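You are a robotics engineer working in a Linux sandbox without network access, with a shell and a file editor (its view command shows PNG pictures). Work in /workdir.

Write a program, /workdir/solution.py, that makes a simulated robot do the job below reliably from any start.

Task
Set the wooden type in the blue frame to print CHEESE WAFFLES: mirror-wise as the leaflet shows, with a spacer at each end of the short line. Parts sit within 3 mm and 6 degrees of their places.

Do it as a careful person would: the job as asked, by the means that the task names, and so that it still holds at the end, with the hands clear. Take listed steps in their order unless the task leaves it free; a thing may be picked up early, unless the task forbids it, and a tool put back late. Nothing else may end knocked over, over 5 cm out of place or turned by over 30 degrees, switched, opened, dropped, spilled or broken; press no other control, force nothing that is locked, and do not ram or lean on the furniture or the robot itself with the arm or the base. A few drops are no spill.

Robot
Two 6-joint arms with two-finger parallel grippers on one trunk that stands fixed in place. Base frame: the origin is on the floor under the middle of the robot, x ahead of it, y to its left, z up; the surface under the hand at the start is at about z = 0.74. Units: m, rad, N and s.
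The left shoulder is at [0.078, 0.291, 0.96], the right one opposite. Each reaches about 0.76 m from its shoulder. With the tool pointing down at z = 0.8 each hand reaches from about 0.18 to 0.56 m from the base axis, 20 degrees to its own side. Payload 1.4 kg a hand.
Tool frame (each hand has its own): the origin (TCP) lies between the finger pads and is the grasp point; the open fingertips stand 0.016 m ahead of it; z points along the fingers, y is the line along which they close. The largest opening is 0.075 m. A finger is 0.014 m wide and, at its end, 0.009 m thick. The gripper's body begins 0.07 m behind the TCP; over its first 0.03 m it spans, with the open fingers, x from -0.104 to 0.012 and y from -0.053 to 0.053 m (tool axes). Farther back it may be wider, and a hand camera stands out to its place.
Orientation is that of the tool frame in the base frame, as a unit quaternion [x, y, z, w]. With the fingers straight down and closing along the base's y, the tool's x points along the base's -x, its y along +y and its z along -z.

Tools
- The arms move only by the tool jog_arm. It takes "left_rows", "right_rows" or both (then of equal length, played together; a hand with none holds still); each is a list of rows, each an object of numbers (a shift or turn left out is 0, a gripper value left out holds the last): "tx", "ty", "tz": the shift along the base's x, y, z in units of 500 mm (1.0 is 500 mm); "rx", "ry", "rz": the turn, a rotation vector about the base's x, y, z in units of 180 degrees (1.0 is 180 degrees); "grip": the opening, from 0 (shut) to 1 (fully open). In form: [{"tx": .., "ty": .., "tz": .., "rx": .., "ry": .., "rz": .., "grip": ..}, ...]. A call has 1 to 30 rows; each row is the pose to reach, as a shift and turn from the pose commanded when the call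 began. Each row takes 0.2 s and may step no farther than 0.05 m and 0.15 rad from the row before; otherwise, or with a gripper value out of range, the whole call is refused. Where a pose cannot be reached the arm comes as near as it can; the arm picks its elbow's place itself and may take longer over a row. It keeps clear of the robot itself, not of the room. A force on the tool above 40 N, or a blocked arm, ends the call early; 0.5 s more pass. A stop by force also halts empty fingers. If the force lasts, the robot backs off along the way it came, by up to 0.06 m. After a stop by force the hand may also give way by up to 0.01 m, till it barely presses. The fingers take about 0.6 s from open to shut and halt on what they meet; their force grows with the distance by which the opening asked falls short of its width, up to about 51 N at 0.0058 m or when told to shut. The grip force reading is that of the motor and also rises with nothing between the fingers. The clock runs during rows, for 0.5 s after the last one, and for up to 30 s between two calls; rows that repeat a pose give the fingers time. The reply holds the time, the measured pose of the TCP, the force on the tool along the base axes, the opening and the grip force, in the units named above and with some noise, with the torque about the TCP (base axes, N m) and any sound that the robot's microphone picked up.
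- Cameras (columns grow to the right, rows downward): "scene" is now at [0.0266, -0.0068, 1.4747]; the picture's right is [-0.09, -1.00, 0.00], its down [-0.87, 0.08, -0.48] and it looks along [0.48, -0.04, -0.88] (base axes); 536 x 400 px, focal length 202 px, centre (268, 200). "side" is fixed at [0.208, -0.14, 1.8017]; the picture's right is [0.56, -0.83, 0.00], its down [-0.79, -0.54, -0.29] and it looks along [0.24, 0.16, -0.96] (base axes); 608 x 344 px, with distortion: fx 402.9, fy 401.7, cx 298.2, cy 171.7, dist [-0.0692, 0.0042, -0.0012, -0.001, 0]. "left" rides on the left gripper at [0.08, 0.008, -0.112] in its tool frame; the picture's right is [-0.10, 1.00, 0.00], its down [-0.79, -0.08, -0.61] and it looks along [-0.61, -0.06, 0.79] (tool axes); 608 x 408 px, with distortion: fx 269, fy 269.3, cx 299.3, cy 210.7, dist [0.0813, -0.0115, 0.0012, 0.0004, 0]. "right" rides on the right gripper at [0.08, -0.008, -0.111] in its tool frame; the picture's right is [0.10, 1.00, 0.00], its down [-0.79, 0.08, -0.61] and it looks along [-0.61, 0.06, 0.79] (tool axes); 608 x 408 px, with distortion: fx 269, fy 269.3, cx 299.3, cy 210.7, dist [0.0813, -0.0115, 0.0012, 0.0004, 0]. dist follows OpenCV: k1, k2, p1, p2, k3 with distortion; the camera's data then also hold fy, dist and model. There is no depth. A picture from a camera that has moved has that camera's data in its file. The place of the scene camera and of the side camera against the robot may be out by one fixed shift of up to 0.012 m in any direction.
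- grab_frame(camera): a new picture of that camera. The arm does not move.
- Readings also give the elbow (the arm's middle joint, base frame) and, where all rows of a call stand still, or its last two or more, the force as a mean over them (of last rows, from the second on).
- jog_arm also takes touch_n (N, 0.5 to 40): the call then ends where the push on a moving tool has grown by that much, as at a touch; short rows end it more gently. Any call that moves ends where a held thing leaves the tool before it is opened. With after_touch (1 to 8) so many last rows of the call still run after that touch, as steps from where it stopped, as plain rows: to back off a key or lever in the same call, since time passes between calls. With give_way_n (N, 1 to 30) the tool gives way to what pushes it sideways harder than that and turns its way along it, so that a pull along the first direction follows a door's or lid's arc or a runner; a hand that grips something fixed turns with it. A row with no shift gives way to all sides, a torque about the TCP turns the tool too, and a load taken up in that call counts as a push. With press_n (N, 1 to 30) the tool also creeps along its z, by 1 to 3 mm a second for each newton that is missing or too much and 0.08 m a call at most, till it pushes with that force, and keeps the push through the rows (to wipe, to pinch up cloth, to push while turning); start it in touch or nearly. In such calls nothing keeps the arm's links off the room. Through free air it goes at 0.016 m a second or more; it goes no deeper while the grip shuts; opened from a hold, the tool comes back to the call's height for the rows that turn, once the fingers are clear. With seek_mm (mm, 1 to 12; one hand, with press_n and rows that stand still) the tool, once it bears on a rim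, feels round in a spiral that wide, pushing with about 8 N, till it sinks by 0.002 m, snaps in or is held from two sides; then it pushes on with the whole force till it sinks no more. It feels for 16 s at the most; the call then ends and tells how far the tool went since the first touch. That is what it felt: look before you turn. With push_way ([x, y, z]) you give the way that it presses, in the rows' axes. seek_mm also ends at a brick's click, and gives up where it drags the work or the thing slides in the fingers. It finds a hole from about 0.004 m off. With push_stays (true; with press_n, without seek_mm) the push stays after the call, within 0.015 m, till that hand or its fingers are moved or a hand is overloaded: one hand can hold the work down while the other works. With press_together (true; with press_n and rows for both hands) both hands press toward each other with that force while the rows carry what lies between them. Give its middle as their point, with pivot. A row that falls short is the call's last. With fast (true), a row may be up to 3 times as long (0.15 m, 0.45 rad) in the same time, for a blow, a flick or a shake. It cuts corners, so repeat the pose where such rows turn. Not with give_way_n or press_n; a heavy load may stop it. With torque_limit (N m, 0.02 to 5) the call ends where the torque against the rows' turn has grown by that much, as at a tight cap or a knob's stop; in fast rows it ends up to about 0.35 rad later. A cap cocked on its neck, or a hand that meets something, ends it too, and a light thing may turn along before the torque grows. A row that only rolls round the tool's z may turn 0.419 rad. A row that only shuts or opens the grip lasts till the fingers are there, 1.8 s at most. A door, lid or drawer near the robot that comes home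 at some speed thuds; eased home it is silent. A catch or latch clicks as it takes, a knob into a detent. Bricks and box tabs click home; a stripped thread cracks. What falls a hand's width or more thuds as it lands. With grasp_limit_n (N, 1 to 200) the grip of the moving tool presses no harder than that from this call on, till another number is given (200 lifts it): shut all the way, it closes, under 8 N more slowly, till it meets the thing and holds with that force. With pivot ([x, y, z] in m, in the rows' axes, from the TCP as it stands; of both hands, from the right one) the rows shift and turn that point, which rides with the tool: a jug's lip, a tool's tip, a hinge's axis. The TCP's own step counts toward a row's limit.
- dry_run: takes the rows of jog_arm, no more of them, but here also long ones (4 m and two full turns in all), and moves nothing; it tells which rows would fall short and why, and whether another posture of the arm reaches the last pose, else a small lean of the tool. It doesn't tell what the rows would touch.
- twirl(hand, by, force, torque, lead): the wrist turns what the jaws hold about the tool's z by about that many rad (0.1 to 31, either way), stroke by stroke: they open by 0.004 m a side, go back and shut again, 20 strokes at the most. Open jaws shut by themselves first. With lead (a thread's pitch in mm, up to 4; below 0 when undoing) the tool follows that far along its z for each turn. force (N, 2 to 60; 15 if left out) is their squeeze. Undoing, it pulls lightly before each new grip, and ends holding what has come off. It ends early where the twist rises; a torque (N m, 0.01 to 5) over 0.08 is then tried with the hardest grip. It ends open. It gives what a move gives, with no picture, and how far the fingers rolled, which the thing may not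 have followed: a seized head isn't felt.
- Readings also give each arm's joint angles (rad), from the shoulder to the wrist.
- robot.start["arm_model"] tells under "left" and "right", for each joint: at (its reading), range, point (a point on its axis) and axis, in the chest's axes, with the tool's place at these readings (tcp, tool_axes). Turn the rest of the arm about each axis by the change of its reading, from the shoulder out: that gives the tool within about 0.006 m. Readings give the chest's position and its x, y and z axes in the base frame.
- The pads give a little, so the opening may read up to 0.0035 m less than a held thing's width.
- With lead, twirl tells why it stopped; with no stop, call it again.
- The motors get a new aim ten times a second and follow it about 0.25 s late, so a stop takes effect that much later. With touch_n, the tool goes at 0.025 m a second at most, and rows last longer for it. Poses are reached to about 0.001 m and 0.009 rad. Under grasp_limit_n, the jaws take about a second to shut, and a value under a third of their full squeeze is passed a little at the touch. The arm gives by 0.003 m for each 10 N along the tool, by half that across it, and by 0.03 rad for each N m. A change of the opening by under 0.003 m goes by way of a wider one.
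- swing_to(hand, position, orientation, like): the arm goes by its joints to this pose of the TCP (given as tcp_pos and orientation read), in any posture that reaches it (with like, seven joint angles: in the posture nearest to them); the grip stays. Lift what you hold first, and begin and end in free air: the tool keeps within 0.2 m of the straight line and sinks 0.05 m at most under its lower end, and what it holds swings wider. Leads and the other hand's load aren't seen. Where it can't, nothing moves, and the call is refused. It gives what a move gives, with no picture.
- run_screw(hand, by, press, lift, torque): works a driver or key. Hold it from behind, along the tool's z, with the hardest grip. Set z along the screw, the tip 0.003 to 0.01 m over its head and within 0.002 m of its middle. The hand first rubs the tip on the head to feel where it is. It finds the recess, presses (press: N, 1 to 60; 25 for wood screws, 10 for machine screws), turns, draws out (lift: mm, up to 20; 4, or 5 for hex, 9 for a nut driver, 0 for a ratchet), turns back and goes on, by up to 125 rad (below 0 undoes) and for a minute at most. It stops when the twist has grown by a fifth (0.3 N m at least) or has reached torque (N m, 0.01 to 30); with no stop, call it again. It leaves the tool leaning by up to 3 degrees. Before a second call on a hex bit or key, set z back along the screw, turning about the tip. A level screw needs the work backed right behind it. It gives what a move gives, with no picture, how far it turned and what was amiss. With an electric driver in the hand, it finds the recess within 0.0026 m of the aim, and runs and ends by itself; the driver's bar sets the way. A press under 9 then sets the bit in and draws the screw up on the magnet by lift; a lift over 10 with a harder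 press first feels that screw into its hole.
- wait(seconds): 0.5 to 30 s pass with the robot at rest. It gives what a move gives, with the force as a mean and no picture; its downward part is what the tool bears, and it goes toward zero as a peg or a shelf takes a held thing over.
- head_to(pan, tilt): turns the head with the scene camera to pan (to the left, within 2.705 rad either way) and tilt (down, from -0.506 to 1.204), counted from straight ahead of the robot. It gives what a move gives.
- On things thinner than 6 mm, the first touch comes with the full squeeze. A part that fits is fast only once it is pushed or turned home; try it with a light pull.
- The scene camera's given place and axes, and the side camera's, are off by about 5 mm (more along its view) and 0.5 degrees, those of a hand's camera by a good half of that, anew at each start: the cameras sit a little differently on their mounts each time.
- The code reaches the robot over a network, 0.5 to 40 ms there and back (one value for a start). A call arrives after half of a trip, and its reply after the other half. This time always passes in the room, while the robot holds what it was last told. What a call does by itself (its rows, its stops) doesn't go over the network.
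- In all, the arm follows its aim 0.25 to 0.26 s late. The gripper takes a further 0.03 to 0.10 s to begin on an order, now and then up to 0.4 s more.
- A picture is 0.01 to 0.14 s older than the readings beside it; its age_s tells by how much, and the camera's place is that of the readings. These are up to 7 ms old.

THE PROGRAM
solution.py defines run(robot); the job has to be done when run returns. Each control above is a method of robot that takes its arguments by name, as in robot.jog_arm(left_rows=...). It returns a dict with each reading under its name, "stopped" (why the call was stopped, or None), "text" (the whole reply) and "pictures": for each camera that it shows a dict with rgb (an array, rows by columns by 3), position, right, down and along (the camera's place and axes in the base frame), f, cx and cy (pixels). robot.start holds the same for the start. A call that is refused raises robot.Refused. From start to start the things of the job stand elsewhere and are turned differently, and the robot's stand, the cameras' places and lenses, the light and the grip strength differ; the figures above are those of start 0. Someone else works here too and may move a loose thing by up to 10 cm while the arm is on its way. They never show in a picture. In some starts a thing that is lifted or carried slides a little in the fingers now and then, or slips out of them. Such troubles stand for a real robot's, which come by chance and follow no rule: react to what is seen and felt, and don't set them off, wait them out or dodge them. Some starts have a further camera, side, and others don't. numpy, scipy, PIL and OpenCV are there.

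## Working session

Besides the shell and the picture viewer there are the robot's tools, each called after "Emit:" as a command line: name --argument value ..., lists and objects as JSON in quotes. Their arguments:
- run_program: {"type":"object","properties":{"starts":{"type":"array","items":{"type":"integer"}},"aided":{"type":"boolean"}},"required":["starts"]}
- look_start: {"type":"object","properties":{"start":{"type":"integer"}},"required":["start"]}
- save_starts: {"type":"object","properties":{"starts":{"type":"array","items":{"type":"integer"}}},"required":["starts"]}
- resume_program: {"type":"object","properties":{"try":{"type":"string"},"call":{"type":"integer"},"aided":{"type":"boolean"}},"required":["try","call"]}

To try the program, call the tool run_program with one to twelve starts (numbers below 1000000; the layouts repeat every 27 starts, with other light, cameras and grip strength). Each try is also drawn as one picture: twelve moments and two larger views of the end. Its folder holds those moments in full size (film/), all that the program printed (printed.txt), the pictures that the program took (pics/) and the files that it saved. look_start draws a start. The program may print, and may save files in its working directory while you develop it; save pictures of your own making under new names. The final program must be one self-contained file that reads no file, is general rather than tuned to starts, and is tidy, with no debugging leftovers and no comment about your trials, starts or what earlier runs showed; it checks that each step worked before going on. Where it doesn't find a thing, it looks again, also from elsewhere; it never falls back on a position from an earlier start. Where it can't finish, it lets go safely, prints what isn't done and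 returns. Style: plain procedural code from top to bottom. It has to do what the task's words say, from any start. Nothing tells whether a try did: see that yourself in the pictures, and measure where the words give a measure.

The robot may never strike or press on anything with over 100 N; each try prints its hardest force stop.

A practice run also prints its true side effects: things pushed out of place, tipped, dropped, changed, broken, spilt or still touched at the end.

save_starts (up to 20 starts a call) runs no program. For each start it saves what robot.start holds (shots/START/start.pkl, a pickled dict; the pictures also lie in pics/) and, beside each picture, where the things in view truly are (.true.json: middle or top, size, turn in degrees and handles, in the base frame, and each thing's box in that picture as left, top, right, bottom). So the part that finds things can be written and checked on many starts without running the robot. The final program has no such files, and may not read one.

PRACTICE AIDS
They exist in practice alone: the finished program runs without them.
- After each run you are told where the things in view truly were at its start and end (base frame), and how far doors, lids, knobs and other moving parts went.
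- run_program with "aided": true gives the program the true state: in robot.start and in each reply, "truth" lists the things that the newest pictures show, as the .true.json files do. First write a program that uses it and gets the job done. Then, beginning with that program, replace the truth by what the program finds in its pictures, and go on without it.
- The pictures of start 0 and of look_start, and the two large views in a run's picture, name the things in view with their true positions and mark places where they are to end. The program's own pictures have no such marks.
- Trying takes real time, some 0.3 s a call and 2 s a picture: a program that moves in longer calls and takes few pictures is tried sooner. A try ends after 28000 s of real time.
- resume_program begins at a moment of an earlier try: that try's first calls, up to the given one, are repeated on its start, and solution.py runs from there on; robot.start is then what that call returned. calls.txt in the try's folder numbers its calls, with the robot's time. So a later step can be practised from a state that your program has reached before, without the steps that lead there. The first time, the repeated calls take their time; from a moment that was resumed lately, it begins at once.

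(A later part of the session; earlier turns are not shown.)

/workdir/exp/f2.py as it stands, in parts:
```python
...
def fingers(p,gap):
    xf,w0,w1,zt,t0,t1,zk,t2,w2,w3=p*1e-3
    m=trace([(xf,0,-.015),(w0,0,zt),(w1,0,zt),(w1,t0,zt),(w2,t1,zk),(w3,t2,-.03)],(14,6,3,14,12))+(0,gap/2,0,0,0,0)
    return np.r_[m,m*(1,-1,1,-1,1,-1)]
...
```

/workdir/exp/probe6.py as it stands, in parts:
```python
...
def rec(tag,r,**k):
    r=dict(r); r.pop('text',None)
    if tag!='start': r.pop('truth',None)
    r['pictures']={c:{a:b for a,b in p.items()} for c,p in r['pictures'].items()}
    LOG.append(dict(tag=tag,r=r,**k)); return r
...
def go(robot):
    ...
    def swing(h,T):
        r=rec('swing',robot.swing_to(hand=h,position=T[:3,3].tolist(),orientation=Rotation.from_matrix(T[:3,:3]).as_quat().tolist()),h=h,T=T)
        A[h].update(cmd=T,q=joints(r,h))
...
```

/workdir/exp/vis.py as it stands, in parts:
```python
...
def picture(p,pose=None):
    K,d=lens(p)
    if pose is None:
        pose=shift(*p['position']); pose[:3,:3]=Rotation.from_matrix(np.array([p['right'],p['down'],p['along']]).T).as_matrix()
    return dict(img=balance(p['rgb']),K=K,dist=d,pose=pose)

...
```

View /workdir/view/a.png

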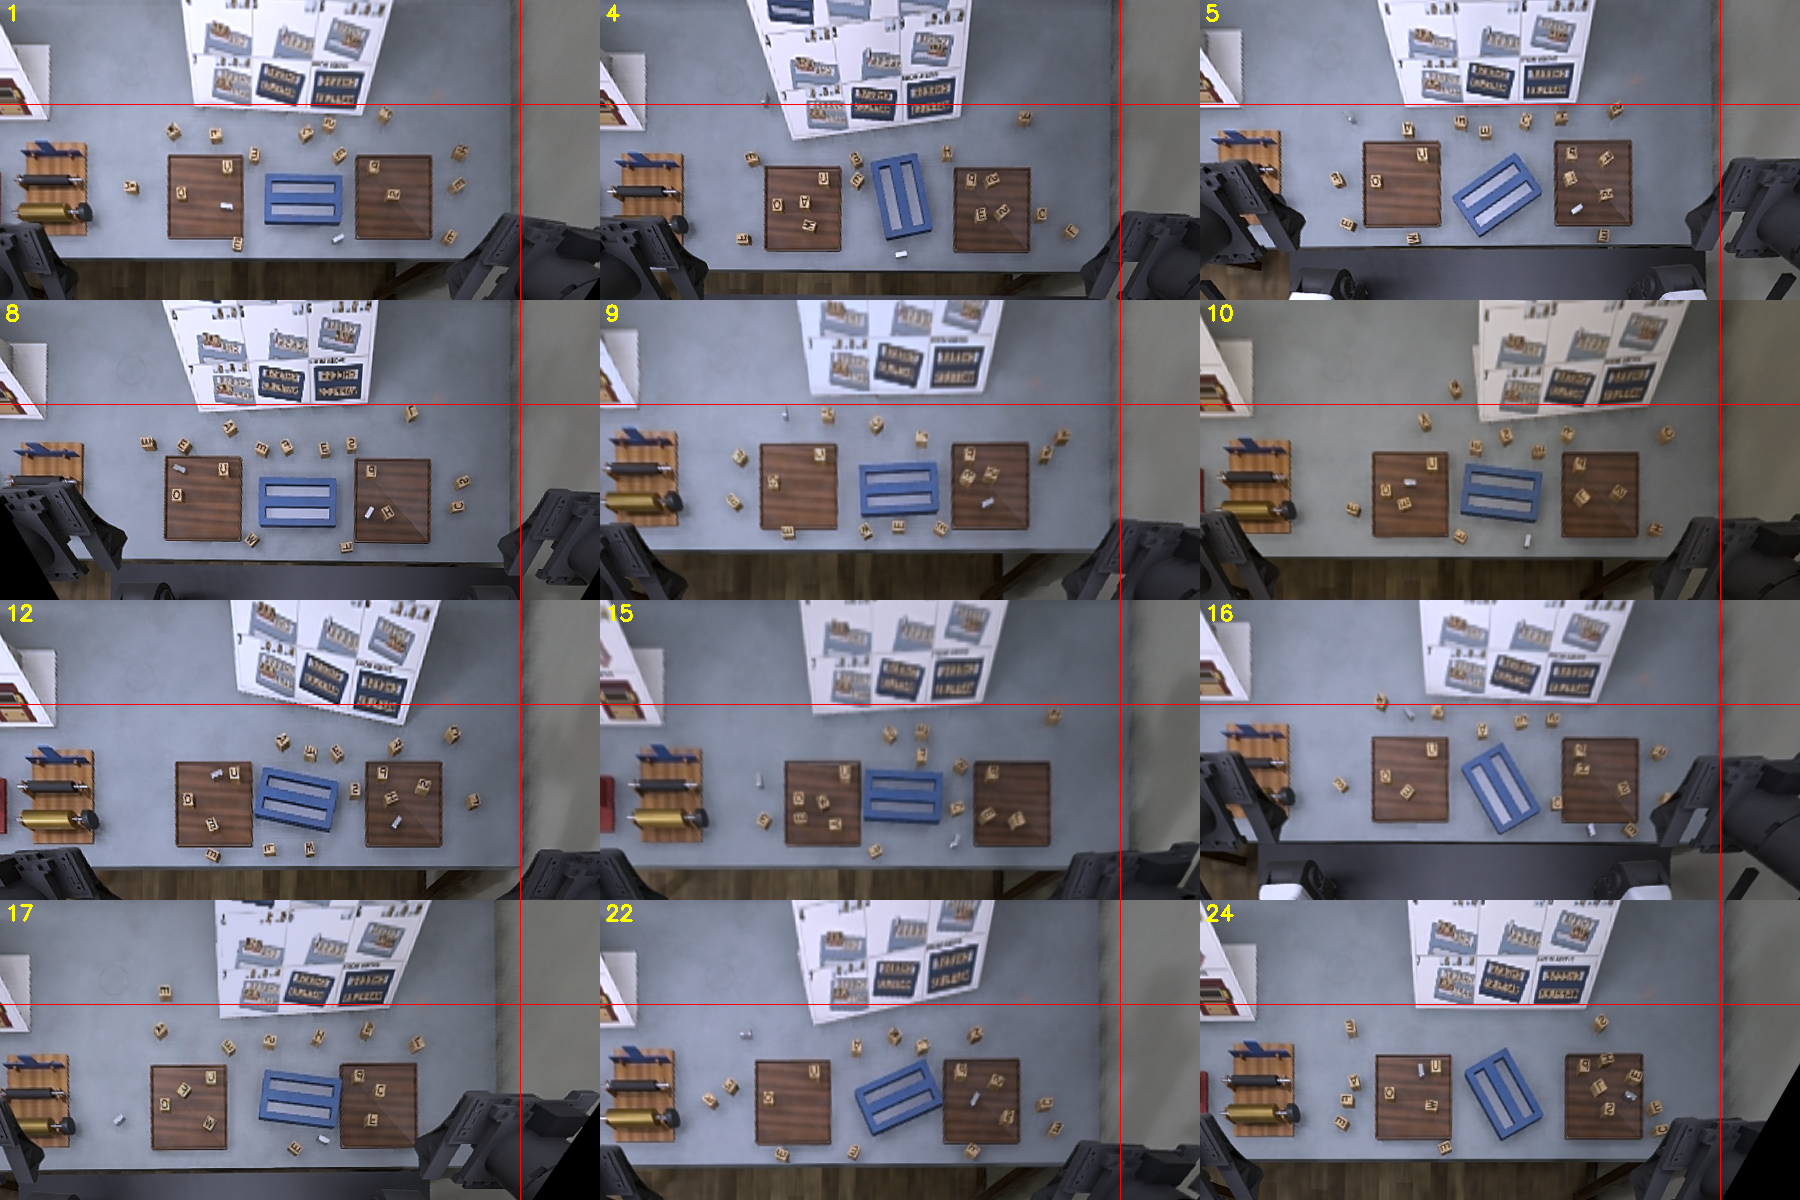

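```bash
mkdir -p /workdir/src; cd /workdir/src; cat > 10_head.py <<'E'
"""Sets wooden type in the blue frame so that it prints CHEESE WAFFLES.

Poses are 4x4 matrices in the base frame. A part's axes: x across its width, y to
the head of its letter, z up, with the origin in the middle of its underside. The
frame's axes: x along the slots, y to the head of the page, origin on its top face.
"""
import itertools

import cv2
import numpy as np
from scipy.optimize import least_squares
from scipy.spatial.transform import Rotation

# The lines in the leaflet's order. Each is set from right to left; '_' is a spacer.
LINES = (("_CHEESE_", 0.027), ("WAFFLES", -0.027))

TABLE, TRAY, RIM = 0.740, 0.745, 0.762
FRAME_HALF, SLOT_HALF, SLOT_DEPTH = (0.0942, 0.058), (0.0783, 0.0145), 0.010
BLOCK, SPACER, RELIEF = (0.022, 0.028, 0.022), (0.011, 0.028, 0.020), 0.0014

UPPER, FORE, BEND, WRIST, HAND, OFFSET = 0.264, 0.252, 0.2415, 0.074, 0.166, 0.044
LOW = np.array([-2.5, -1.53, 0.45, -1.53, -1.53, -2.059])
HIGH = np.array([2.5, 2.05, 3.05, 1.53, 1.53, 2.059])
PARKED = np.array([0.0, -1.0, 2.0, 1.45, 0.0, 0.0])
BACKLASH = np.array([3.0, 1.5, 0.4, 1.2, 2.3, 1.3]) * 1e-3
FRICTION = np.array([[-7, -28, -17, -15, -16, -16], [7, 25, 14, 10, 15, 16]]) * 1e-3
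SAG = np.array([0, 8, -16, 28, 0, 0]) * 1e-3
FULL_GAP, TIP = 0.075, 0.016


# ---------------------------------------------------------------- geometry

def shift(x, y, z):
    pose = np.eye(4)
    pose[:3, 3] = x, y, z
    return pose


def turn(axis, angle):
    pose = np.eye(4)
    i, j = (axis + 1) % 3, (axis + 2) % 3
    pose[i, i] = pose[j, j] = np.cos(angle)
    pose[j, i], pose[i, j] = np.sin(angle), -np.sin(angle)
    return pose


def twist(six):
    pose = shift(*six[:3])
    pose[:3, :3] = cv2.Rodrigues(np.array(six[3:], float))[0]
    return pose


def untwist(pose):
    return np.r_[pose[:3, 3], Rotation.from_matrix(pose[:3, :3]).as_rotvec()]


def inv(pose):
    return np.linalg.inv(pose)


def apply(pose, points):
    return np.asarray(points, float) @ pose[:3, :3].T + pose[:3, 3]


def step(to, start):
    """Shift and rotation vector, in base axes, that lead from one pose to another."""
    spin = Rotation.from_matrix(to[:3, :3] @ start[:3, :3].T).as_rotvec()
    return np.r_[to[:3, 3] - start[:3, 3], spin]


def blend(start, to, share):
    change = step(to, start) * share
    pose = twist(np.r_[0, 0, 0, change[3:]]) @ start
    pose[:3, 3] = start[:3, 3] + change[:3]
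    return pose


def heading(pose):
    return np.arctan2(pose[1, 0], pose[0, 0])


def level(x, y, z, yaw):
    return shift(x, y, z) @ turn(2, yaw)


def apart(a, b):
    return np.linalg.norm(a[:2, 3] - b[:2, 3])


def pointing_down(yaw, pitch=0.0, roll=0.0):
    return turn(2, yaw) @ np.diag([-1.0, 1, -1, 1]) @ turn(1, pitch) @ turn(0, roll)

E
cat > 20_arm.py <<'E'

# ---------------------------------------------------------------- the arms

def forward(side, q):
    return (shift(0.06, 0.3 * side, 0.96) @ turn(2, q[0]) @ shift(0.02, 0, 0) @ turn(1, q[1])
            @ shift(0, 0, UPPER) @ turn(1, q[2] - BEND) @ shift(0, 0, FORE) @ turn(1, q[3] + BEND)
            @ shift(0, 0, WRIST) @ turn(0, q[4]) @ shift(0, 0, HAND) @ turn(2, q[5])
            @ shift(OFFSET, 0, 0))


def inverse(side, poses):
    x, z = poses[..., :3, 0], poses[..., :3, 2]
    wrist = poses[..., :3, 3] - OFFSET * x - HAND * z - (0.06, 0.3 * side, 0.96)
    swing = np.arctan2(wrist[..., 1], wrist[..., 0])
    c, s = np.cos(swing), np.sin(swing)
    lean = np.arcsin(np.clip(s * z[..., 0] - c * z[..., 1], -1, 1))
    dip = np.arctan2(c * z[..., 0] + s * z[..., 1], z[..., 2]) % (2 * np.pi)
    out = np.hypot(wrist[..., 0], wrist[..., 1]) - 0.02 - WRIST * np.sin(dip)
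    up = wrist[..., 2] - WRIST * np.cos(dip)
    elbow = np.arccos(np.clip((out**2 + up**2 - UPPER**2 - FORE**2) / (2 * UPPER * FORE), -1, 1))
    shoulder = np.arctan2(out, up) - np.arctan2(FORE * np.sin(elbow), UPPER + FORE * np.cos(elbow))
    along, across = c * x[..., 0] + s * x[..., 1], c * x[..., 1] - s * x[..., 0]
    roll = np.arctan2(
        np.sin(lean) * (along * np.sin(dip) + x[..., 2] * np.cos(dip)) + across * np.cos(lean),
        along * np.cos(dip) - x[..., 2] * np.sin(dip))
    return np.stack([swing, shoulder, elbow + BEND, dip - shoulder - elbow - BEND, lean, roll], -1)


def motor_angles(reply, name, side):
    a = reply[name + "_joint angles"]
    return np.array([-side * a[0], a[1], a[3], a[4], -side * (a[5] - np.pi / 2), -side * a[6]])


def make_arm(robot, name, side):
    mount = (shift(0.0801, 0.0079 * side, -0.1113) @ turn(1, -0.6565) @ turn(0, 0.06 * side)
             @ turn(2, np.pi / 2 + 0.082 * side))
    return dict(name=name, side=side, mount=mount, offset=np.zeros(6), sag=SAG.copy(),
                lead=FRICTION.copy(), play=np.zeros(6), command=None, gap=FULL_GAP,
                motors=motor_angles(robot.start, name, side), parked=False)


def bias(arm, q):
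    """How far the links stand from their motors' readings: fixed offsets, and sag under weight."""
    upper = q[..., 1]
    fore = upper + q[..., 2] - BEND
    dip = upper + q[..., 2] + q[..., 3]
    load = [0 * dip, np.sin(upper), np.sin(fore), np.sin(dip), np.sin(q[..., 4]) * np.cos(dip), 0 * dip]
    return arm["offset"] + arm["sag"] * np.stack(load, -1)


def links(arm):
    return arm["motors"] + arm["play"] + bias(arm, arm["motors"])


def tool_pose(arm):
    return forward(arm["side"], links(arm))


def joint_room(arm, q):
    motors = q - bias(arm, q)
    return np.minimum(np.minimum(motors - LOW, HIGH - motors).min(-1), q[..., 2] - LOW[2] + 0.05)


def take_readings(arm, reply):
    motors = motor_angles(reply, arm["name"], arm["side"])
    arm["play"] = np.clip(arm["play"] - (motors - arm["motors"]), -BACKLASH, BACKLASH)
    arm["motors"], arm["gap"] = motors, reply[arm["name"] + "_finger_gap"]


def jog(robot, arm, changes, gap=None, **options):
    """Plays rows, given as shifts and turns from the commanded pose; False if they were cut short."""
    scaled = np.array(changes) / (0.5, 0.5, 0.5, np.pi, np.pi, np.pi)
    rows = [dict(zip(("tx", "ty", "tz", "rx", "ry", "rz"), row)) for row in scaled.tolist()]
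    if gap is not None:
        rows = [dict(row, grip=min(1.0, gap / FULL_GAP)) for row in rows]
    reply = robot.jog_arm(**{arm["name"] + "_rows": rows}, **options)
    take_readings(arm, reply)
    return not reply["stopped"]


def swing(robot, arm, motors):
    """A move to an absolute pose, after which the commanded pose is known."""
    pose = forward(arm["side"], np.clip(motors, LOW + 0.02, HIGH - 0.02))
    quaternion = Rotation.from_matrix(pose[:3, :3]).as_quat()
    reply = robot.swing_to(hand=arm["name"], position=pose[:3, 3].tolist(), orientation=quaternion.tolist())
    take_readings(arm, reply)
    arm["command"] = pose


def regain(robot, arm):
    """After a move that was cut short: rise into free air and take the arm in hand again."""
    rise = np.clip(RIM + 0.075 - tool_pose(arm)[2, 3], 0, 0.07)
    jog(robot, arm, [(0, 0, rise * k / 4, 0, 0, 0) for k in (1, 2, 3, 4, 4)])
    swing(robot, arm, arm["motors"])
    jog(robot, arm, [np.zeros(6)])


def follow(robot, arm, path, gap=None, touching=False):
    """Runs through link angles, one set a row. Each motor is led ahead by its joint's friction
    and backlash; the lead is learnt from where the free moves come to rest."""
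    side, start = arm["side"], links(arm)
    path = np.array(path)
    still = np.abs(path - start).max(0) < 0.0012
    way, poses = np.sign(path[-1] - start), []
    for before, q in zip(np.r_[[start], path], path):
        way = np.where(np.abs(q - before) > 3e-4, np.sign(q - before), way)
        moving = q - bias(arm, q) + way * BACKLASH + np.where(way > 0, arm["lead"][1], arm["lead"][0])
        aim = np.clip(np.where(still, arm["motors"] + arm["lead"].mean(0), moving), LOW + 0.004, HIGH - 0.004)
        poses.append(forward(side, aim))
    poses.append(poses[-1])
    arm["parked"], done = False, True
    for first in range(0, len(poses), 30):
        batch = poses[first:first + 30]
        strides = np.array([step(b, a) for a, b in zip([arm["command"]] + batch, batch)])
        fast = (np.linalg.norm(strides.reshape(-1, 2, 3), axis=2) > (0.048, 0.145)).any()
        done = jog(robot, arm, [step(pose, arm["command"]) for pose in batch], gap, fast=bool(fast))
        arm["command"] = batch[-1]
        if not done:
            break
    if not done or np.abs(links(arm) - path[-1]).max() > 0.09:
        regain(robot, arm)
        return False
    if not touching:
        for j in np.flatnonzero((path[-1] - path[max(0, len(path) - 6)]) * way > 0.008):
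            lead = arm["lead"][int(way[j] > 0)]
            lead[j] += 0.4 * np.clip(aim[j] - arm["motors"][j] - lead[j], -0.02, 0.02)
    return True


def eased(rows):
    return (1 - np.cos(np.pi * np.arange(1, rows + 1) / rows)) / 2


def straight(arm, start, to, pace=0.015):
    """Link angles along a straight line of the tool."""
    change = step(to, start)
    rows = int(max(np.linalg.norm(change[:3]) / pace, np.linalg.norm(change[3:]) / 0.07)) + 2
    return list(inverse(arm["side"], np.array([blend(start, to, share) for share in eased(rows)])))


def go_straight(robot, arm, to, gap=None, touching=False, pace=0.015):
    return follow(robot, arm, straight(arm, tool_pose(arm), to, pace), gap, touching)


def set_gap(robot, arm, gap, **options):
    if not jog(robot, arm, [np.zeros(6)], gap, **options):
        regain(robot, arm)
        return False
    return True

E
cat > 30_room.py <<'E'

# ---------------------------------------------------------------- keeping clear

# Balls (x, y, z, radius) in the tool frame that enclose the camera, the gripper's body and the wrist.
HAND_BALLS = np.array(
    [(0.085, y, -0.122, 0.028) for y in (-0.012, 0.012)] + [(0.04, 0, -0.13, 0.03)]
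    + [(x, y, -0.087, 0.02) for x in (-0.087, -0.046, -0.005) for y in (-0.045, 0, 0.045)]
    + [(-0.044, 0, z, 0.042) for z in (-0.13, -0.18, -0.24)] + [(-0.03, 0, -0.045, 0.025)])


def clearance(job, arm, poses):
    """The least distance of the hand, at each of these poses, from what stands in the room."""
    at = HAND_BALLS[:, :3] @ np.swapaxes(poses[..., :3, :3], -1, -2) + poses[..., None, :3, 3]
    x, y, z = np.moveaxis(at, -1, 0)
    behind, along, _ = np.moveaxis(apply(inv(job["leaflet"]), at), -1, 0)
    leaflet = np.maximum.reduce([0.34 * (z - TABLE) - 0.94 * behind, np.abs(along) - job["leaflet_half"],
                                 z - TABLE - 0.32])
    plate = np.maximum.reduce([x - 0.165, np.abs(y) - 0.42, np.abs(z - 0.9) - 0.03])
    other_hand = np.maximum.reduce([x - 0.24, y * arm["side"] + 0.22, 1.03 - z])
    roller = np.maximum(job["left"] - y, z - TABLE - 0.08)
    gaps = [z - TRAY - 0.005, y - job["wall"], leaflet, plate, other_hand, roller, job["left"] + 0.12 - y]
    low = z.min() < RIM + 0.06
    for pose, reach in standing(job) if low else ():
        gaps.append(np.maximum(np.hypot(x - pose[0, 3], y - pose[1, 3]) - reach, z - RIM - 0.013))
    return (np.minimum.reduce(gaps) - HAND_BALLS[:, 3]).min(-1)


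def standing(job):
    """What stands on the table, as upright cylinders."""
    halves = [(job["frame"] @ shift(x, 0, 0), 0.075) for x in (-0.045, 0.045)]
    return halves + [(part["pose"], 0.02) for part in job["parts"]]


def allowed(job, arm, poses, margin=0.006, room=0.05):
    q = inverse(arm["side"], poses)
    return (joint_room(arm, q) > room) & (clearance(job, arm, poses) > margin)


def sweep(arm, start, to):
    """A joint-space path that is raised wherever the tool would dip under its two ends."""
    side = arm["side"]
    first, last = forward(side, start), forward(side, to)
    rows = int(max(np.linalg.norm(step(last, first)[:3]) / 0.04, np.abs(to - start).max() / 0.16)) + 3
    path = []
    for share in eased(rows):
        q = start + (to - start) * share
        dip = min(first[2, 3], last[2, 3]) - forward(side, q)[2, 3]
        raised = inverse(side, shift(0, 0, max(dip, 0)) @ forward(side, q))
        path.append(raised if joint_room(arm, raised) > 0.02 else q)
    return path


def travel(robot, job, arm, to, gap=None):
    """Takes a hand through free air to these link angles; the other arm is parked first."""
    for other in job["arms"]:
        if other is not arm and not other["parked"]:
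            park(robot, job, other)
    start, routes = links(arm), []
    middle = (start + to) / 2
    drawn_in = [np.r_[q[0], -0.05, 1.6, 1.35, 0, q[5]] for q in (start, middle, to)]
    for stops in ([], drawn_in[1:2], drawn_in[::2]):
        ends = [start] + stops + [to]
        path = [q for a, b in zip(ends, ends[1:]) for q in sweep(arm, a, b)]
        poses = np.array([forward(arm["side"], q) for q in [start] + path])
        gaps = clearance(job, arm, poses)
        worst = min(gaps.min() - min(gaps[0], gaps[-1], 0.015),
                    poses[:, 2, 3].min() - min(poses[0, 2, 3], poses[-1, 2, 3]))
        routes.append((min(worst + 0.005, 0), -len(routes), path))
    return follow(robot, arm, max(routes)[2], gap)


def go(robot, job, arm, pose, gap=None):
    return travel(robot, job, arm, inverse(arm["side"], pose), gap)


def park(robot, job, arm):
    arm["parked"] = True
    others = dict(job, arms=[arm])
    for _ in range(3):
        if travel(robot, others, arm, PARKED + bias(arm, PARKED)):
            break
    arm["parked"] = True

E
cat > 40_pic.py <<'E'

# ---------------------------------------------------------------- pictures

# A finger's outline in the tool frame (mm), with y counted from its pad.
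FINGER = np.array([(-70, 0, -70), (-29.3, 0, -15), (-6.5, 0, 16.2), (5.4, 0, 16.2), (5.4, 2.7, 16.2),
                   (7, 6.5, -12.9), (8, 12.5, -30), (10, 24, -56), (10, 24, -78), (10, 0, -78)]) * 1e-3


def blur(image, sigma):
    return cv2.GaussianBlur(image, (0, 0), sigma)


def sample(image, where, border=cv2.BORDER_CONSTANT):
    where = where.astype(np.float32)
    return cv2.remap(image, where[..., 0], where[..., 1], cv2.INTER_LINEAR, borderMode=border)


def pixels(pic, points):
    """Where points, given in the camera's axes, show in its picture."""
    depth = np.maximum(points[..., 2], 1e-3)
    x, y = np.clip(points[..., 0] / depth, -1.7, 1.7), np.clip(points[..., 1] / depth, -1.7, 1.7)
    k1, k2, p1, p2, k3 = pic["dist"]
    r = x * x + y * y
    bend = 1 + r * (k1 + r * (k2 + r * k3))
    flat = np.stack([x * bend + 2 * p1 * x * y + p2 * (r + 2 * x * x),
                     y * bend + p1 * (r + 2 * y * y) + 2 * p2 * x * y], -1)
    return flat * pic["focal"] + pic["centre"]


def project(pic, points):
    return pixels(pic, apply(inv(pic["pose"]), points))


def plane(xs, ys, z):
    """A grid of points on a level plane: x grows with the columns, y with the rows."""
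    x, y = np.meshgrid(xs, ys)
    return np.stack([x, y, np.full_like(x, z)], -1)


def make_picture(raw, pose):
    """A picture whose colours are balanced so that the table is a middle grey."""
    pic = dict(pose=pose, focal=(raw["f"], raw.get("fy", raw["f"])), centre=(raw["cx"], raw["cy"]),
               dist=raw.get("dist", (0, 0, 0, 0, 0)), rgb=np.asarray(raw["rgb"])[..., :3].astype(np.float32))
    pic["free"] = np.ones(pic["rgb"].shape[:2], np.float32)
    return pic


def balance(pic, xs, ys):
    where = project(pic, plane(xs, ys, TABLE))
    colours = sample(pic["rgb"], where)[sample(pic["free"], where) > 0.99]
    colours = colours[(colours.min(1) > 40) & (colours.max(1) < 245)]
    tint, grey, brightness = np.log(colours / colours[:, 1:2]), np.zeros(3), 128
    for spread in (0.25, 0.12, 0.06):
        near = np.abs(tint - grey).max(1, initial=0) < spread
        if near.sum() > 20:
            grey, brightness = np.median(tint[near], 0), np.median(colours[near, 1])
    pic["rgb"] = (pic["rgb"] / np.exp(grey) * 128 / brightness).astype(np.float32)


def warmth(rgb):
    """Above zero for wood, near zero for grey, below zero for blue."""
    return (rgb[..., 0] - rgb[..., 2]) / (rgb[..., 0] + rgb[..., 2] + 20)


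def look(robot, job, arm):
    raw = robot.grab_frame(camera=arm["name"])["pictures"][arm["name"]]
    pic = make_picture(raw, tool_pose(arm) @ arm["mount"])
    for side in (-1, 1):
        finger = (FINGER + (0, arm["gap"] / 2, 0)) * (1, side, 1)
        cv2.fillPoly(pic["free"], [pixels(pic, apply(inv(arm["mount"]), finger)).astype(np.int32)], 0)
    cv2.rectangle(pic["free"], (85, 296), (525, pic["free"].shape[0]), 0, -1)
    pic["free"] = cv2.erode(pic["free"], np.ones((7, 7), np.uint8))
    x, y = job["frame"][:2, 3]
    balance(pic, x + np.arange(-0.12, 0.24, 0.005), y + np.arange(-0.48, 0.48, 0.005))
    return pic


def edge_points(corners, spacing, trim):
    """Rows of (point, direction) along a chain of corners."""
    rows = []
    for a, b in zip(corners, corners[1:]):
        length = np.linalg.norm(b - a)
        count = int(np.clip(length / spacing, 3, 50))
        for s in np.linspace(min(trim, length / 4), length - min(trim, length / 4), count):
            rows.append(np.r_[a + (b - a) * s / length, (b - a) / length])
    return np.array(rows)


def fit_edges(pic, field, pose, edges, spread, reaches):
    """Moves a body, posed in the camera's axes, till its edges lie where the field falls steeply."""
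    x, spread = np.zeros(6), np.array(spread)
    for reach in reaches:
        points = apply(pose @ twist(x), edges[:, :3])
        at = pixels(pic, points)
        along = pixels(pic, apply(pose @ twist(x), edges[:, :3] + 1e-3 * edges[:, 3:])) - at
        along /= np.linalg.norm(along, axis=1, keepdims=True) + 1e-9
        out = along[:, ::-1] * (1, -1)
        span = np.arange(-reach - 2, reach + 2.01, 0.5)
        lines = at[:, None] + span[:, None] * out[:, None]
        profile = sum(sample(field, lines + k * along[:, None], cv2.BORDER_REPLICATE) for k in (-1, 0, 1)) / 3
        fall, span = profile[:, :-4] - profile[:, 4:], span[2:-2]
        peak = np.clip((fall * np.exp(-0.5 * (span / reach)**2)).argmax(1), 2, len(span) - 3)
        a, b, c = (fall[np.arange(len(peak)), peak + k] for k in (-2, 0, 2))
        offset = span[peak] + np.clip(0.5 * (a - c) / np.minimum(a - 2 * b + c, -1e-6), -1, 1)
        found = at + offset[:, None] * out
        free = sample(pic["free"], np.stack([at + 3 * out, at - 3 * out, found], 1)).min(1)
        in_view = (points[:, 2] > 0.03) & (free > 0.99)
        use = in_view & (b > 6) & (b >= a) & (b >= c)
        if use.sum() < 30:
            return None
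        for _ in range(4):
            misses = [((pixels(pic, apply(pose @ twist(x + nudge), edges[use, :3])) - found[use]) * out[use]).sum(1)
                      for nudge in np.eye(7, 6, -1) * 1e-5]
            miss, slopes = misses[0], (np.array(misses[1:]) - misses[0]) / 1e-5
            weighted = slopes / (1 + (6 * miss / reach)**2) / (reach / 3)**2
            information = weighted @ slopes.T + np.diag(spread**-2.0)
            x = x - np.linalg.solve(information, weighted @ miss + x / spread**2)
    return dict(pose=pose @ twist(x), share=(np.abs(miss) < 1).sum() / in_view.sum(), count=use.sum())

E
cat > 50_frame.py <<'E'

# ---------------------------------------------------------------- the frame, the room and the calibration

def rectangle(half, y, way):
    corners = [(-1, -1), (1, -1), (1, 1), (-1, 1), (-1, -1)][::way]
    return np.array([(sx * half[0], y + sy * half[1], 0) for sx, sy in corners])


FRAME_EDGES = np.vstack([edge_points(rectangle(FRAME_HALF, 0, -1), 0.002, 0.006)]
                        + [edge_points(rectangle(SLOT_HALF, y, 1), 0.002, 0.003) for _, y in LINES])


def match_frame(pic, guess, reach, spread):
    """The level pose near a guess at which the frame's shape covers the most blue."""
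    cell, half = 0.003, 0.12
    blue = (np.clip((-warmth(pic["rgb"]) - 0.05) / 0.1, 0, 1) * pic["free"]).astype(np.float32)
    span, own = np.arange(-reach - half, reach + half, cell), np.arange(-half, half + 1e-6, cell)
    view = sample(blue, project(pic, plane(guess[0, 3] + span, guess[1, 3] + span, RIM)))
    best = (-np.inf, guess)
    for yaw in heading(guess) + np.arange(-spread, spread + 1e-6, 0.04):
        x, y, _ = np.moveaxis(np.abs(apply(turn(2, -yaw), plane(own, own, 0))), -1, 0)
        slots = (x < SLOT_HALF[0]) & (np.abs(y - LINES[0][1]) < SLOT_HALF[1])
        top = (x < FRAME_HALF[0]) & (y < FRAME_HALF[1]) & ~slots
        template = 2.0 * top - ((x < FRAME_HALF[0] + 0.012) & (y < FRAME_HALF[1] + 0.012))
        scores = cv2.matchTemplate(view, template.astype(np.float32), cv2.TM_CCORR) / top.sum()
        row, column = np.unravel_index(scores.argmax(), scores.shape)
        if scores.max() > best[0]:
            best = scores.max(), level(guess[0, 3] + span[column] + half, guess[1, 3] + span[row] + half, RIM, yaw)
    return best


def fit_frame(pic, guess, spread, reaches):
    blue = np.maximum(pic["rgb"][..., 2] - pic["rgb"][..., 0], -10)
    fit = fit_edges(pic, blue, inv(pic["pose"]) @ guess, FRAME_EDGES, spread, reaches)
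    return fit if fit and fit["share"] > 0.65 and fit["count"] > 100 else None


def see_room(robot, job, pan):
    """Finds the frame, the leaflet, the trays and the table's end with the head's camera."""
    robot.head_to(pan=pan, tilt=0.95)
    raw = robot.grab_frame(camera="scene")["pictures"]["scene"]
    pose = shift(*raw["position"])
    pose[:3, :3] = Rotation.from_matrix(np.array([raw["right"], raw["down"], raw["along"]]).T).as_matrix()
    pic = make_picture(raw, pose)
    balance(pic, np.arange(0.35, 0.7, 0.005), np.arange(-0.45, 0.45, 0.005))
    score, frame = match_frame(pic, level(0.42, 0, RIM, -np.pi / 2), 0.3, np.pi / 2)
    if score < 0.35:
        return False
    xs, ys = frame[0, 3] + np.arange(-0.2, 0.5, 0.005), frame[1, 3] + np.arange(-0.75, 0.55, 0.005)
    view = sample(pic["rgb"], project(pic, plane(xs, ys, TABLE)))

    bright = view.min(2)
    white = (bright > (np.median(bright) + np.percentile(bright, 97)) / 2 + 5).astype(np.uint8)
    white = cv2.morphologyEx(cv2.dilate(white, np.ones((3, 3))), cv2.MORPH_OPEN, np.ones((5, 5)))
    _, labels, stats, _ = cv2.connectedComponentsWithStats(white)
    if len(stats) < 2:
        return False
    sheet = labels == 1 + stats[1:, cv2.CC_STAT_AREA].argmax()
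    hull = cv2.convexHull(cv2.findNonZero(cv2.dilate(sheet.astype(np.uint8), np.ones((1, 1)))))[:, 0]
    corners = np.c_[xs[hull[:, 0]], ys[hull[:, 1]]]
    front = corners[corners[:, 0] < corners[:, 0].min() + 0.1]
    ends = [front[(front @ (1.2, way)).argmin()] for way in (1, -1)]
    foot = ends[1] - ends[0]
    job["leaflet"] = level(*(ends[0] + foot / 2), TABLE, np.arctan2(-foot[0], foot[1]))
    job["leaflet_half"] = np.linalg.norm(foot) / 2 + 0.02

    logs = np.log(blur(view, 1) + 10)
    steps = np.linalg.norm(np.median(logs[2:, 50:] - logs[:-2, 50:], axis=1), axis=1)
    job["wall"] = ys[1:-1][steps[ys[1:-1] < frame[1, 3] - 0.44].argmax()]
    job["left"] = frame[1, 3] + 0.5
    smooth = cv2.medianBlur(np.clip(view, 0, 255).astype(np.uint8), 13).astype(np.float32)
    job["ground"] = dict(points=plane(xs, ys, TABLE), tray=warmth(smooth) > 0.08, seen=frame)
    job["frame"] = frame
    return True


def viewpoint(arm, point, height, yaw, pitch):
    """The tool pose whose camera, at this height over a point, sees it clear of the fingers."""
    camera = pointing_down(yaw, pitch) @ arm["mount"]
    ray = camera[:3, :3] @ (0, -0.36, 1)
    camera[:3, 3] = point + ray * height / ray[2]
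    return camera @ inv(arm["mount"])


def bearing(arm, point):
    return np.arctan2(point[1] - 0.3 * arm["side"], point[0] - 0.06)


def frame_views(robot, job, arm):
    """Pictures of the frame from postures that differ in every joint."""
    views, pics, middle = [], [], job["frame"][:3, 3]
    wanted = [(0, -0.1, 0.28), (0.9, 0.25, 0.25), (1.7, -0.2, 0.22), (1.6, 0.35, 0.26), (0.3, 0.15, 0.21),
              (-0.8, -0.25, 0.22), (-1.6, 0.3, 0.24), (-1.7, -0.15, 0.28), (-0.4, -0.35, 0.2), (0.8, -0.3, 0.25)]
    for yaw, pitch, height in wanted:
        poses = np.array([viewpoint(arm, middle, height + rise, bearing(arm, middle) + yaw * share, pitch - lean)
                          for share in (1, 0.8, 0.5) for lean in (0, 0.15, 0.3) for rise in (0, 0.03)])
        usable = allowed(job, arm, poses, 0.04, 0.1) & (poses[:, 2, 3] > RIM + 0.075)
        if len(views) < 8 and usable.any() and go(robot, job, arm, poses[usable.argmax()], FULL_GAP):
            pics.append(look(robot, job, arm))
            guess = match_frame(pics[-1], job["frame"], 0.12, 0.3)[1]
            fit = fit_frame(pics[-1], guess, [0.03] * 3 + [0.1] * 3, (14, 9, 6, 4, 3, 3))
            if fit:
                views.append(dict(arm=arm, motors=arm["motors"], play=arm["play"], frame=fit["pose"]))
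    return views, pics


def fit_fingers(arm, pics):
    """Corrects the camera's place on the hand from where the open fingers show."""
    finger = edge_points(FINGER[1:7], 0.0025, 0.002) + (0, FULL_GAP / 2, 0, 0, 0, 0)
    edges = np.r_[finger, finger * (1, -1, 1, -1, 1, -1)]
    dark = -np.mean([np.minimum(pic["rgb"].mean(2), 110) for pic in pics], 0)
    whole = dict(pics[0], free=np.ones_like(dark))
    fit = fit_edges(whole, dark, inv(arm["mount"]), edges, [0.004] * 3 + [0.001] * 3, (12, 12, 8, 5, 3, 3))
    if fit and fit["share"] > 0.6:
        arm["mount"] = inv(fit["pose"])


def fit_arms(job, views):
    """Finds each arm's joint offsets and sag, and the frame's pose, from the views of the frame."""
    def corrected(arm, x):
        x = x[:15] if arm["side"] > 0 else x[15:30]
        tips = shift(0, 0, TIP)
        return dict(arm, offset=x[:6], sag=SAG + x[6:12],
                    mount=tips @ twist(np.r_[0, 0, 0, x[12:]]) @ inv(tips) @ arm["mount"])

    def misses(x):
        frame = job["frame"] @ twist(np.r_[x[30:33], 0, 0, x[33]])
        rows = []
        for view in views:
            arm = dict(corrected(view["arm"], x), motors=view["motors"], play=view["play"])
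            rows.append(untwist(inv(frame) @ tool_pose(arm) @ arm["mount"] @ view["frame"]))
        return np.array(rows) / (0.001, 0.001, 0.001, 0.004, 0.004, 0.003)

    spread = np.r_[np.tile([0.04] * 6 + [0.008] * 6 + [0.005] * 3, 2), 0.03, 0.03, 0.001, 0.1]
    x = least_squares(lambda x: np.r_[misses(x).ravel(), x / spread], np.zeros(34), x_scale=spread,
                      loss="soft_l1", f_scale=2).x
    worst = np.abs(misses(x)).max(1)
    job["frame"] = job["frame"] @ twist(np.r_[x[30:32], 0, 0, 0, x[33]])
    for arm in job["arms"]:
        arm.update(corrected(arm, x))
    return worst


def calibrate(robot, job):
    views = []
    for arm in job["arms"]:
        own, pics = frame_views(robot, job, arm)
        if len(own) < 4:
            return False
        fit_fingers(arm, pics)
        views += own
    worst = fit_arms(job, views)
    note("calibrated", len(views), worst.round(1), job["frame"][:3, 3], [(a["offset"] * 1e3).round(1) for a in job["arms"]])
    return True

E
cat > ../exp/t_room.py <<'E'
import pickle,glob,sys
src=''.join(open(f).read() for f in sorted(glob.glob('/workdir/src/[1-5]*.py'))); exec(src)
TR=pickle.load(open('truth.pkl','rb')); tiles=[]
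class R:
    def head_to(s,**k): pass
    def grab_frame(s,camera): return dict(pictures=dict(scene=s.p))
for s in [1,4,5,8,9,10,12,15,16,17,22,24]:
    r=R(); r.p=p=pickle.load(open(f'../runs/007_start{s}/log.pkl','rb'))['scene']; job={}; ok=see_room(r,job,0); t=[t for t in TR[s] if 'frame' in t['name']][0]; fr=t['centre']
    print(s,ok,((job['frame'][:2,3]-fr[:2])*1e3).round(),round((np.degrees(heading(job['frame']))-t['yaw']+90)%180-90),round(job['leaflet_half'],3))
    pose=shift(*p['position']); pose[:3,:3]=np.array([p['right'],p['down'],p['along']]).T; pic=make_picture(p,pose)
    Y,X=np.meshgrid(np.arange(.75,-.75,-.0025)+fr[1],np.arange(.5,-.25,-.0025)+fr[0])
    im=sample(pic['rgb'],project(pic,np.stack([X,Y,0*X+TABLE],-1))).clip(0,255).astype(np.uint8)
    px=lambda P:(int((fr[1]+.75-P[1])/.0025),int((fr[0]+.5-P[0])/.0025))
    cv2.line(im,px((0,job['wall'])),px((1,job['wall'])),(255,0,0)); a,b=apply(job['leaflet'],[(0,-job['leaflet_half'],0),(0,job['leaflet_half'],0)]); cv2.line(im,px(a),px(b),(255,0,0))
    g=job['ground']
    for P in g['points'][::2,::2][g['tray'][::2,::2]]: cv2.circle(im,px(P),0,(0,255,0))
    tiles.append(im[:300,:600])
cv2.imwrite('../view/a.png',cv2.resize(np.vstack([np.hstack(tiles[i:i+3]) for i in range(0,12,3)]),None,fx=.8,fy=.8,interpolation=cv2.INTER_AREA)[...,::-1])
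E
cd ../exp; python3 t_room.py
```

```text
1 True [-9. -4.] 0 0.23
4 True [-2. -2.] -1 0.235
5 True [4. 8.] -1 0.238
8 True [-14.   7.] -1 0.233
9 True [15.  6.] -4 0.238
10 True [6. 1.] 0 0.246
12 True [-10.   7.] 0 0.234
15 True [-4. -2.] 2 0.236
16 True [20.  1.] 0 0.24
17 True [-5.  5.] 1 0.241
22 True [-8. 10.] 1 0.163
24 True [ 3. -4.] 1 0.238
```

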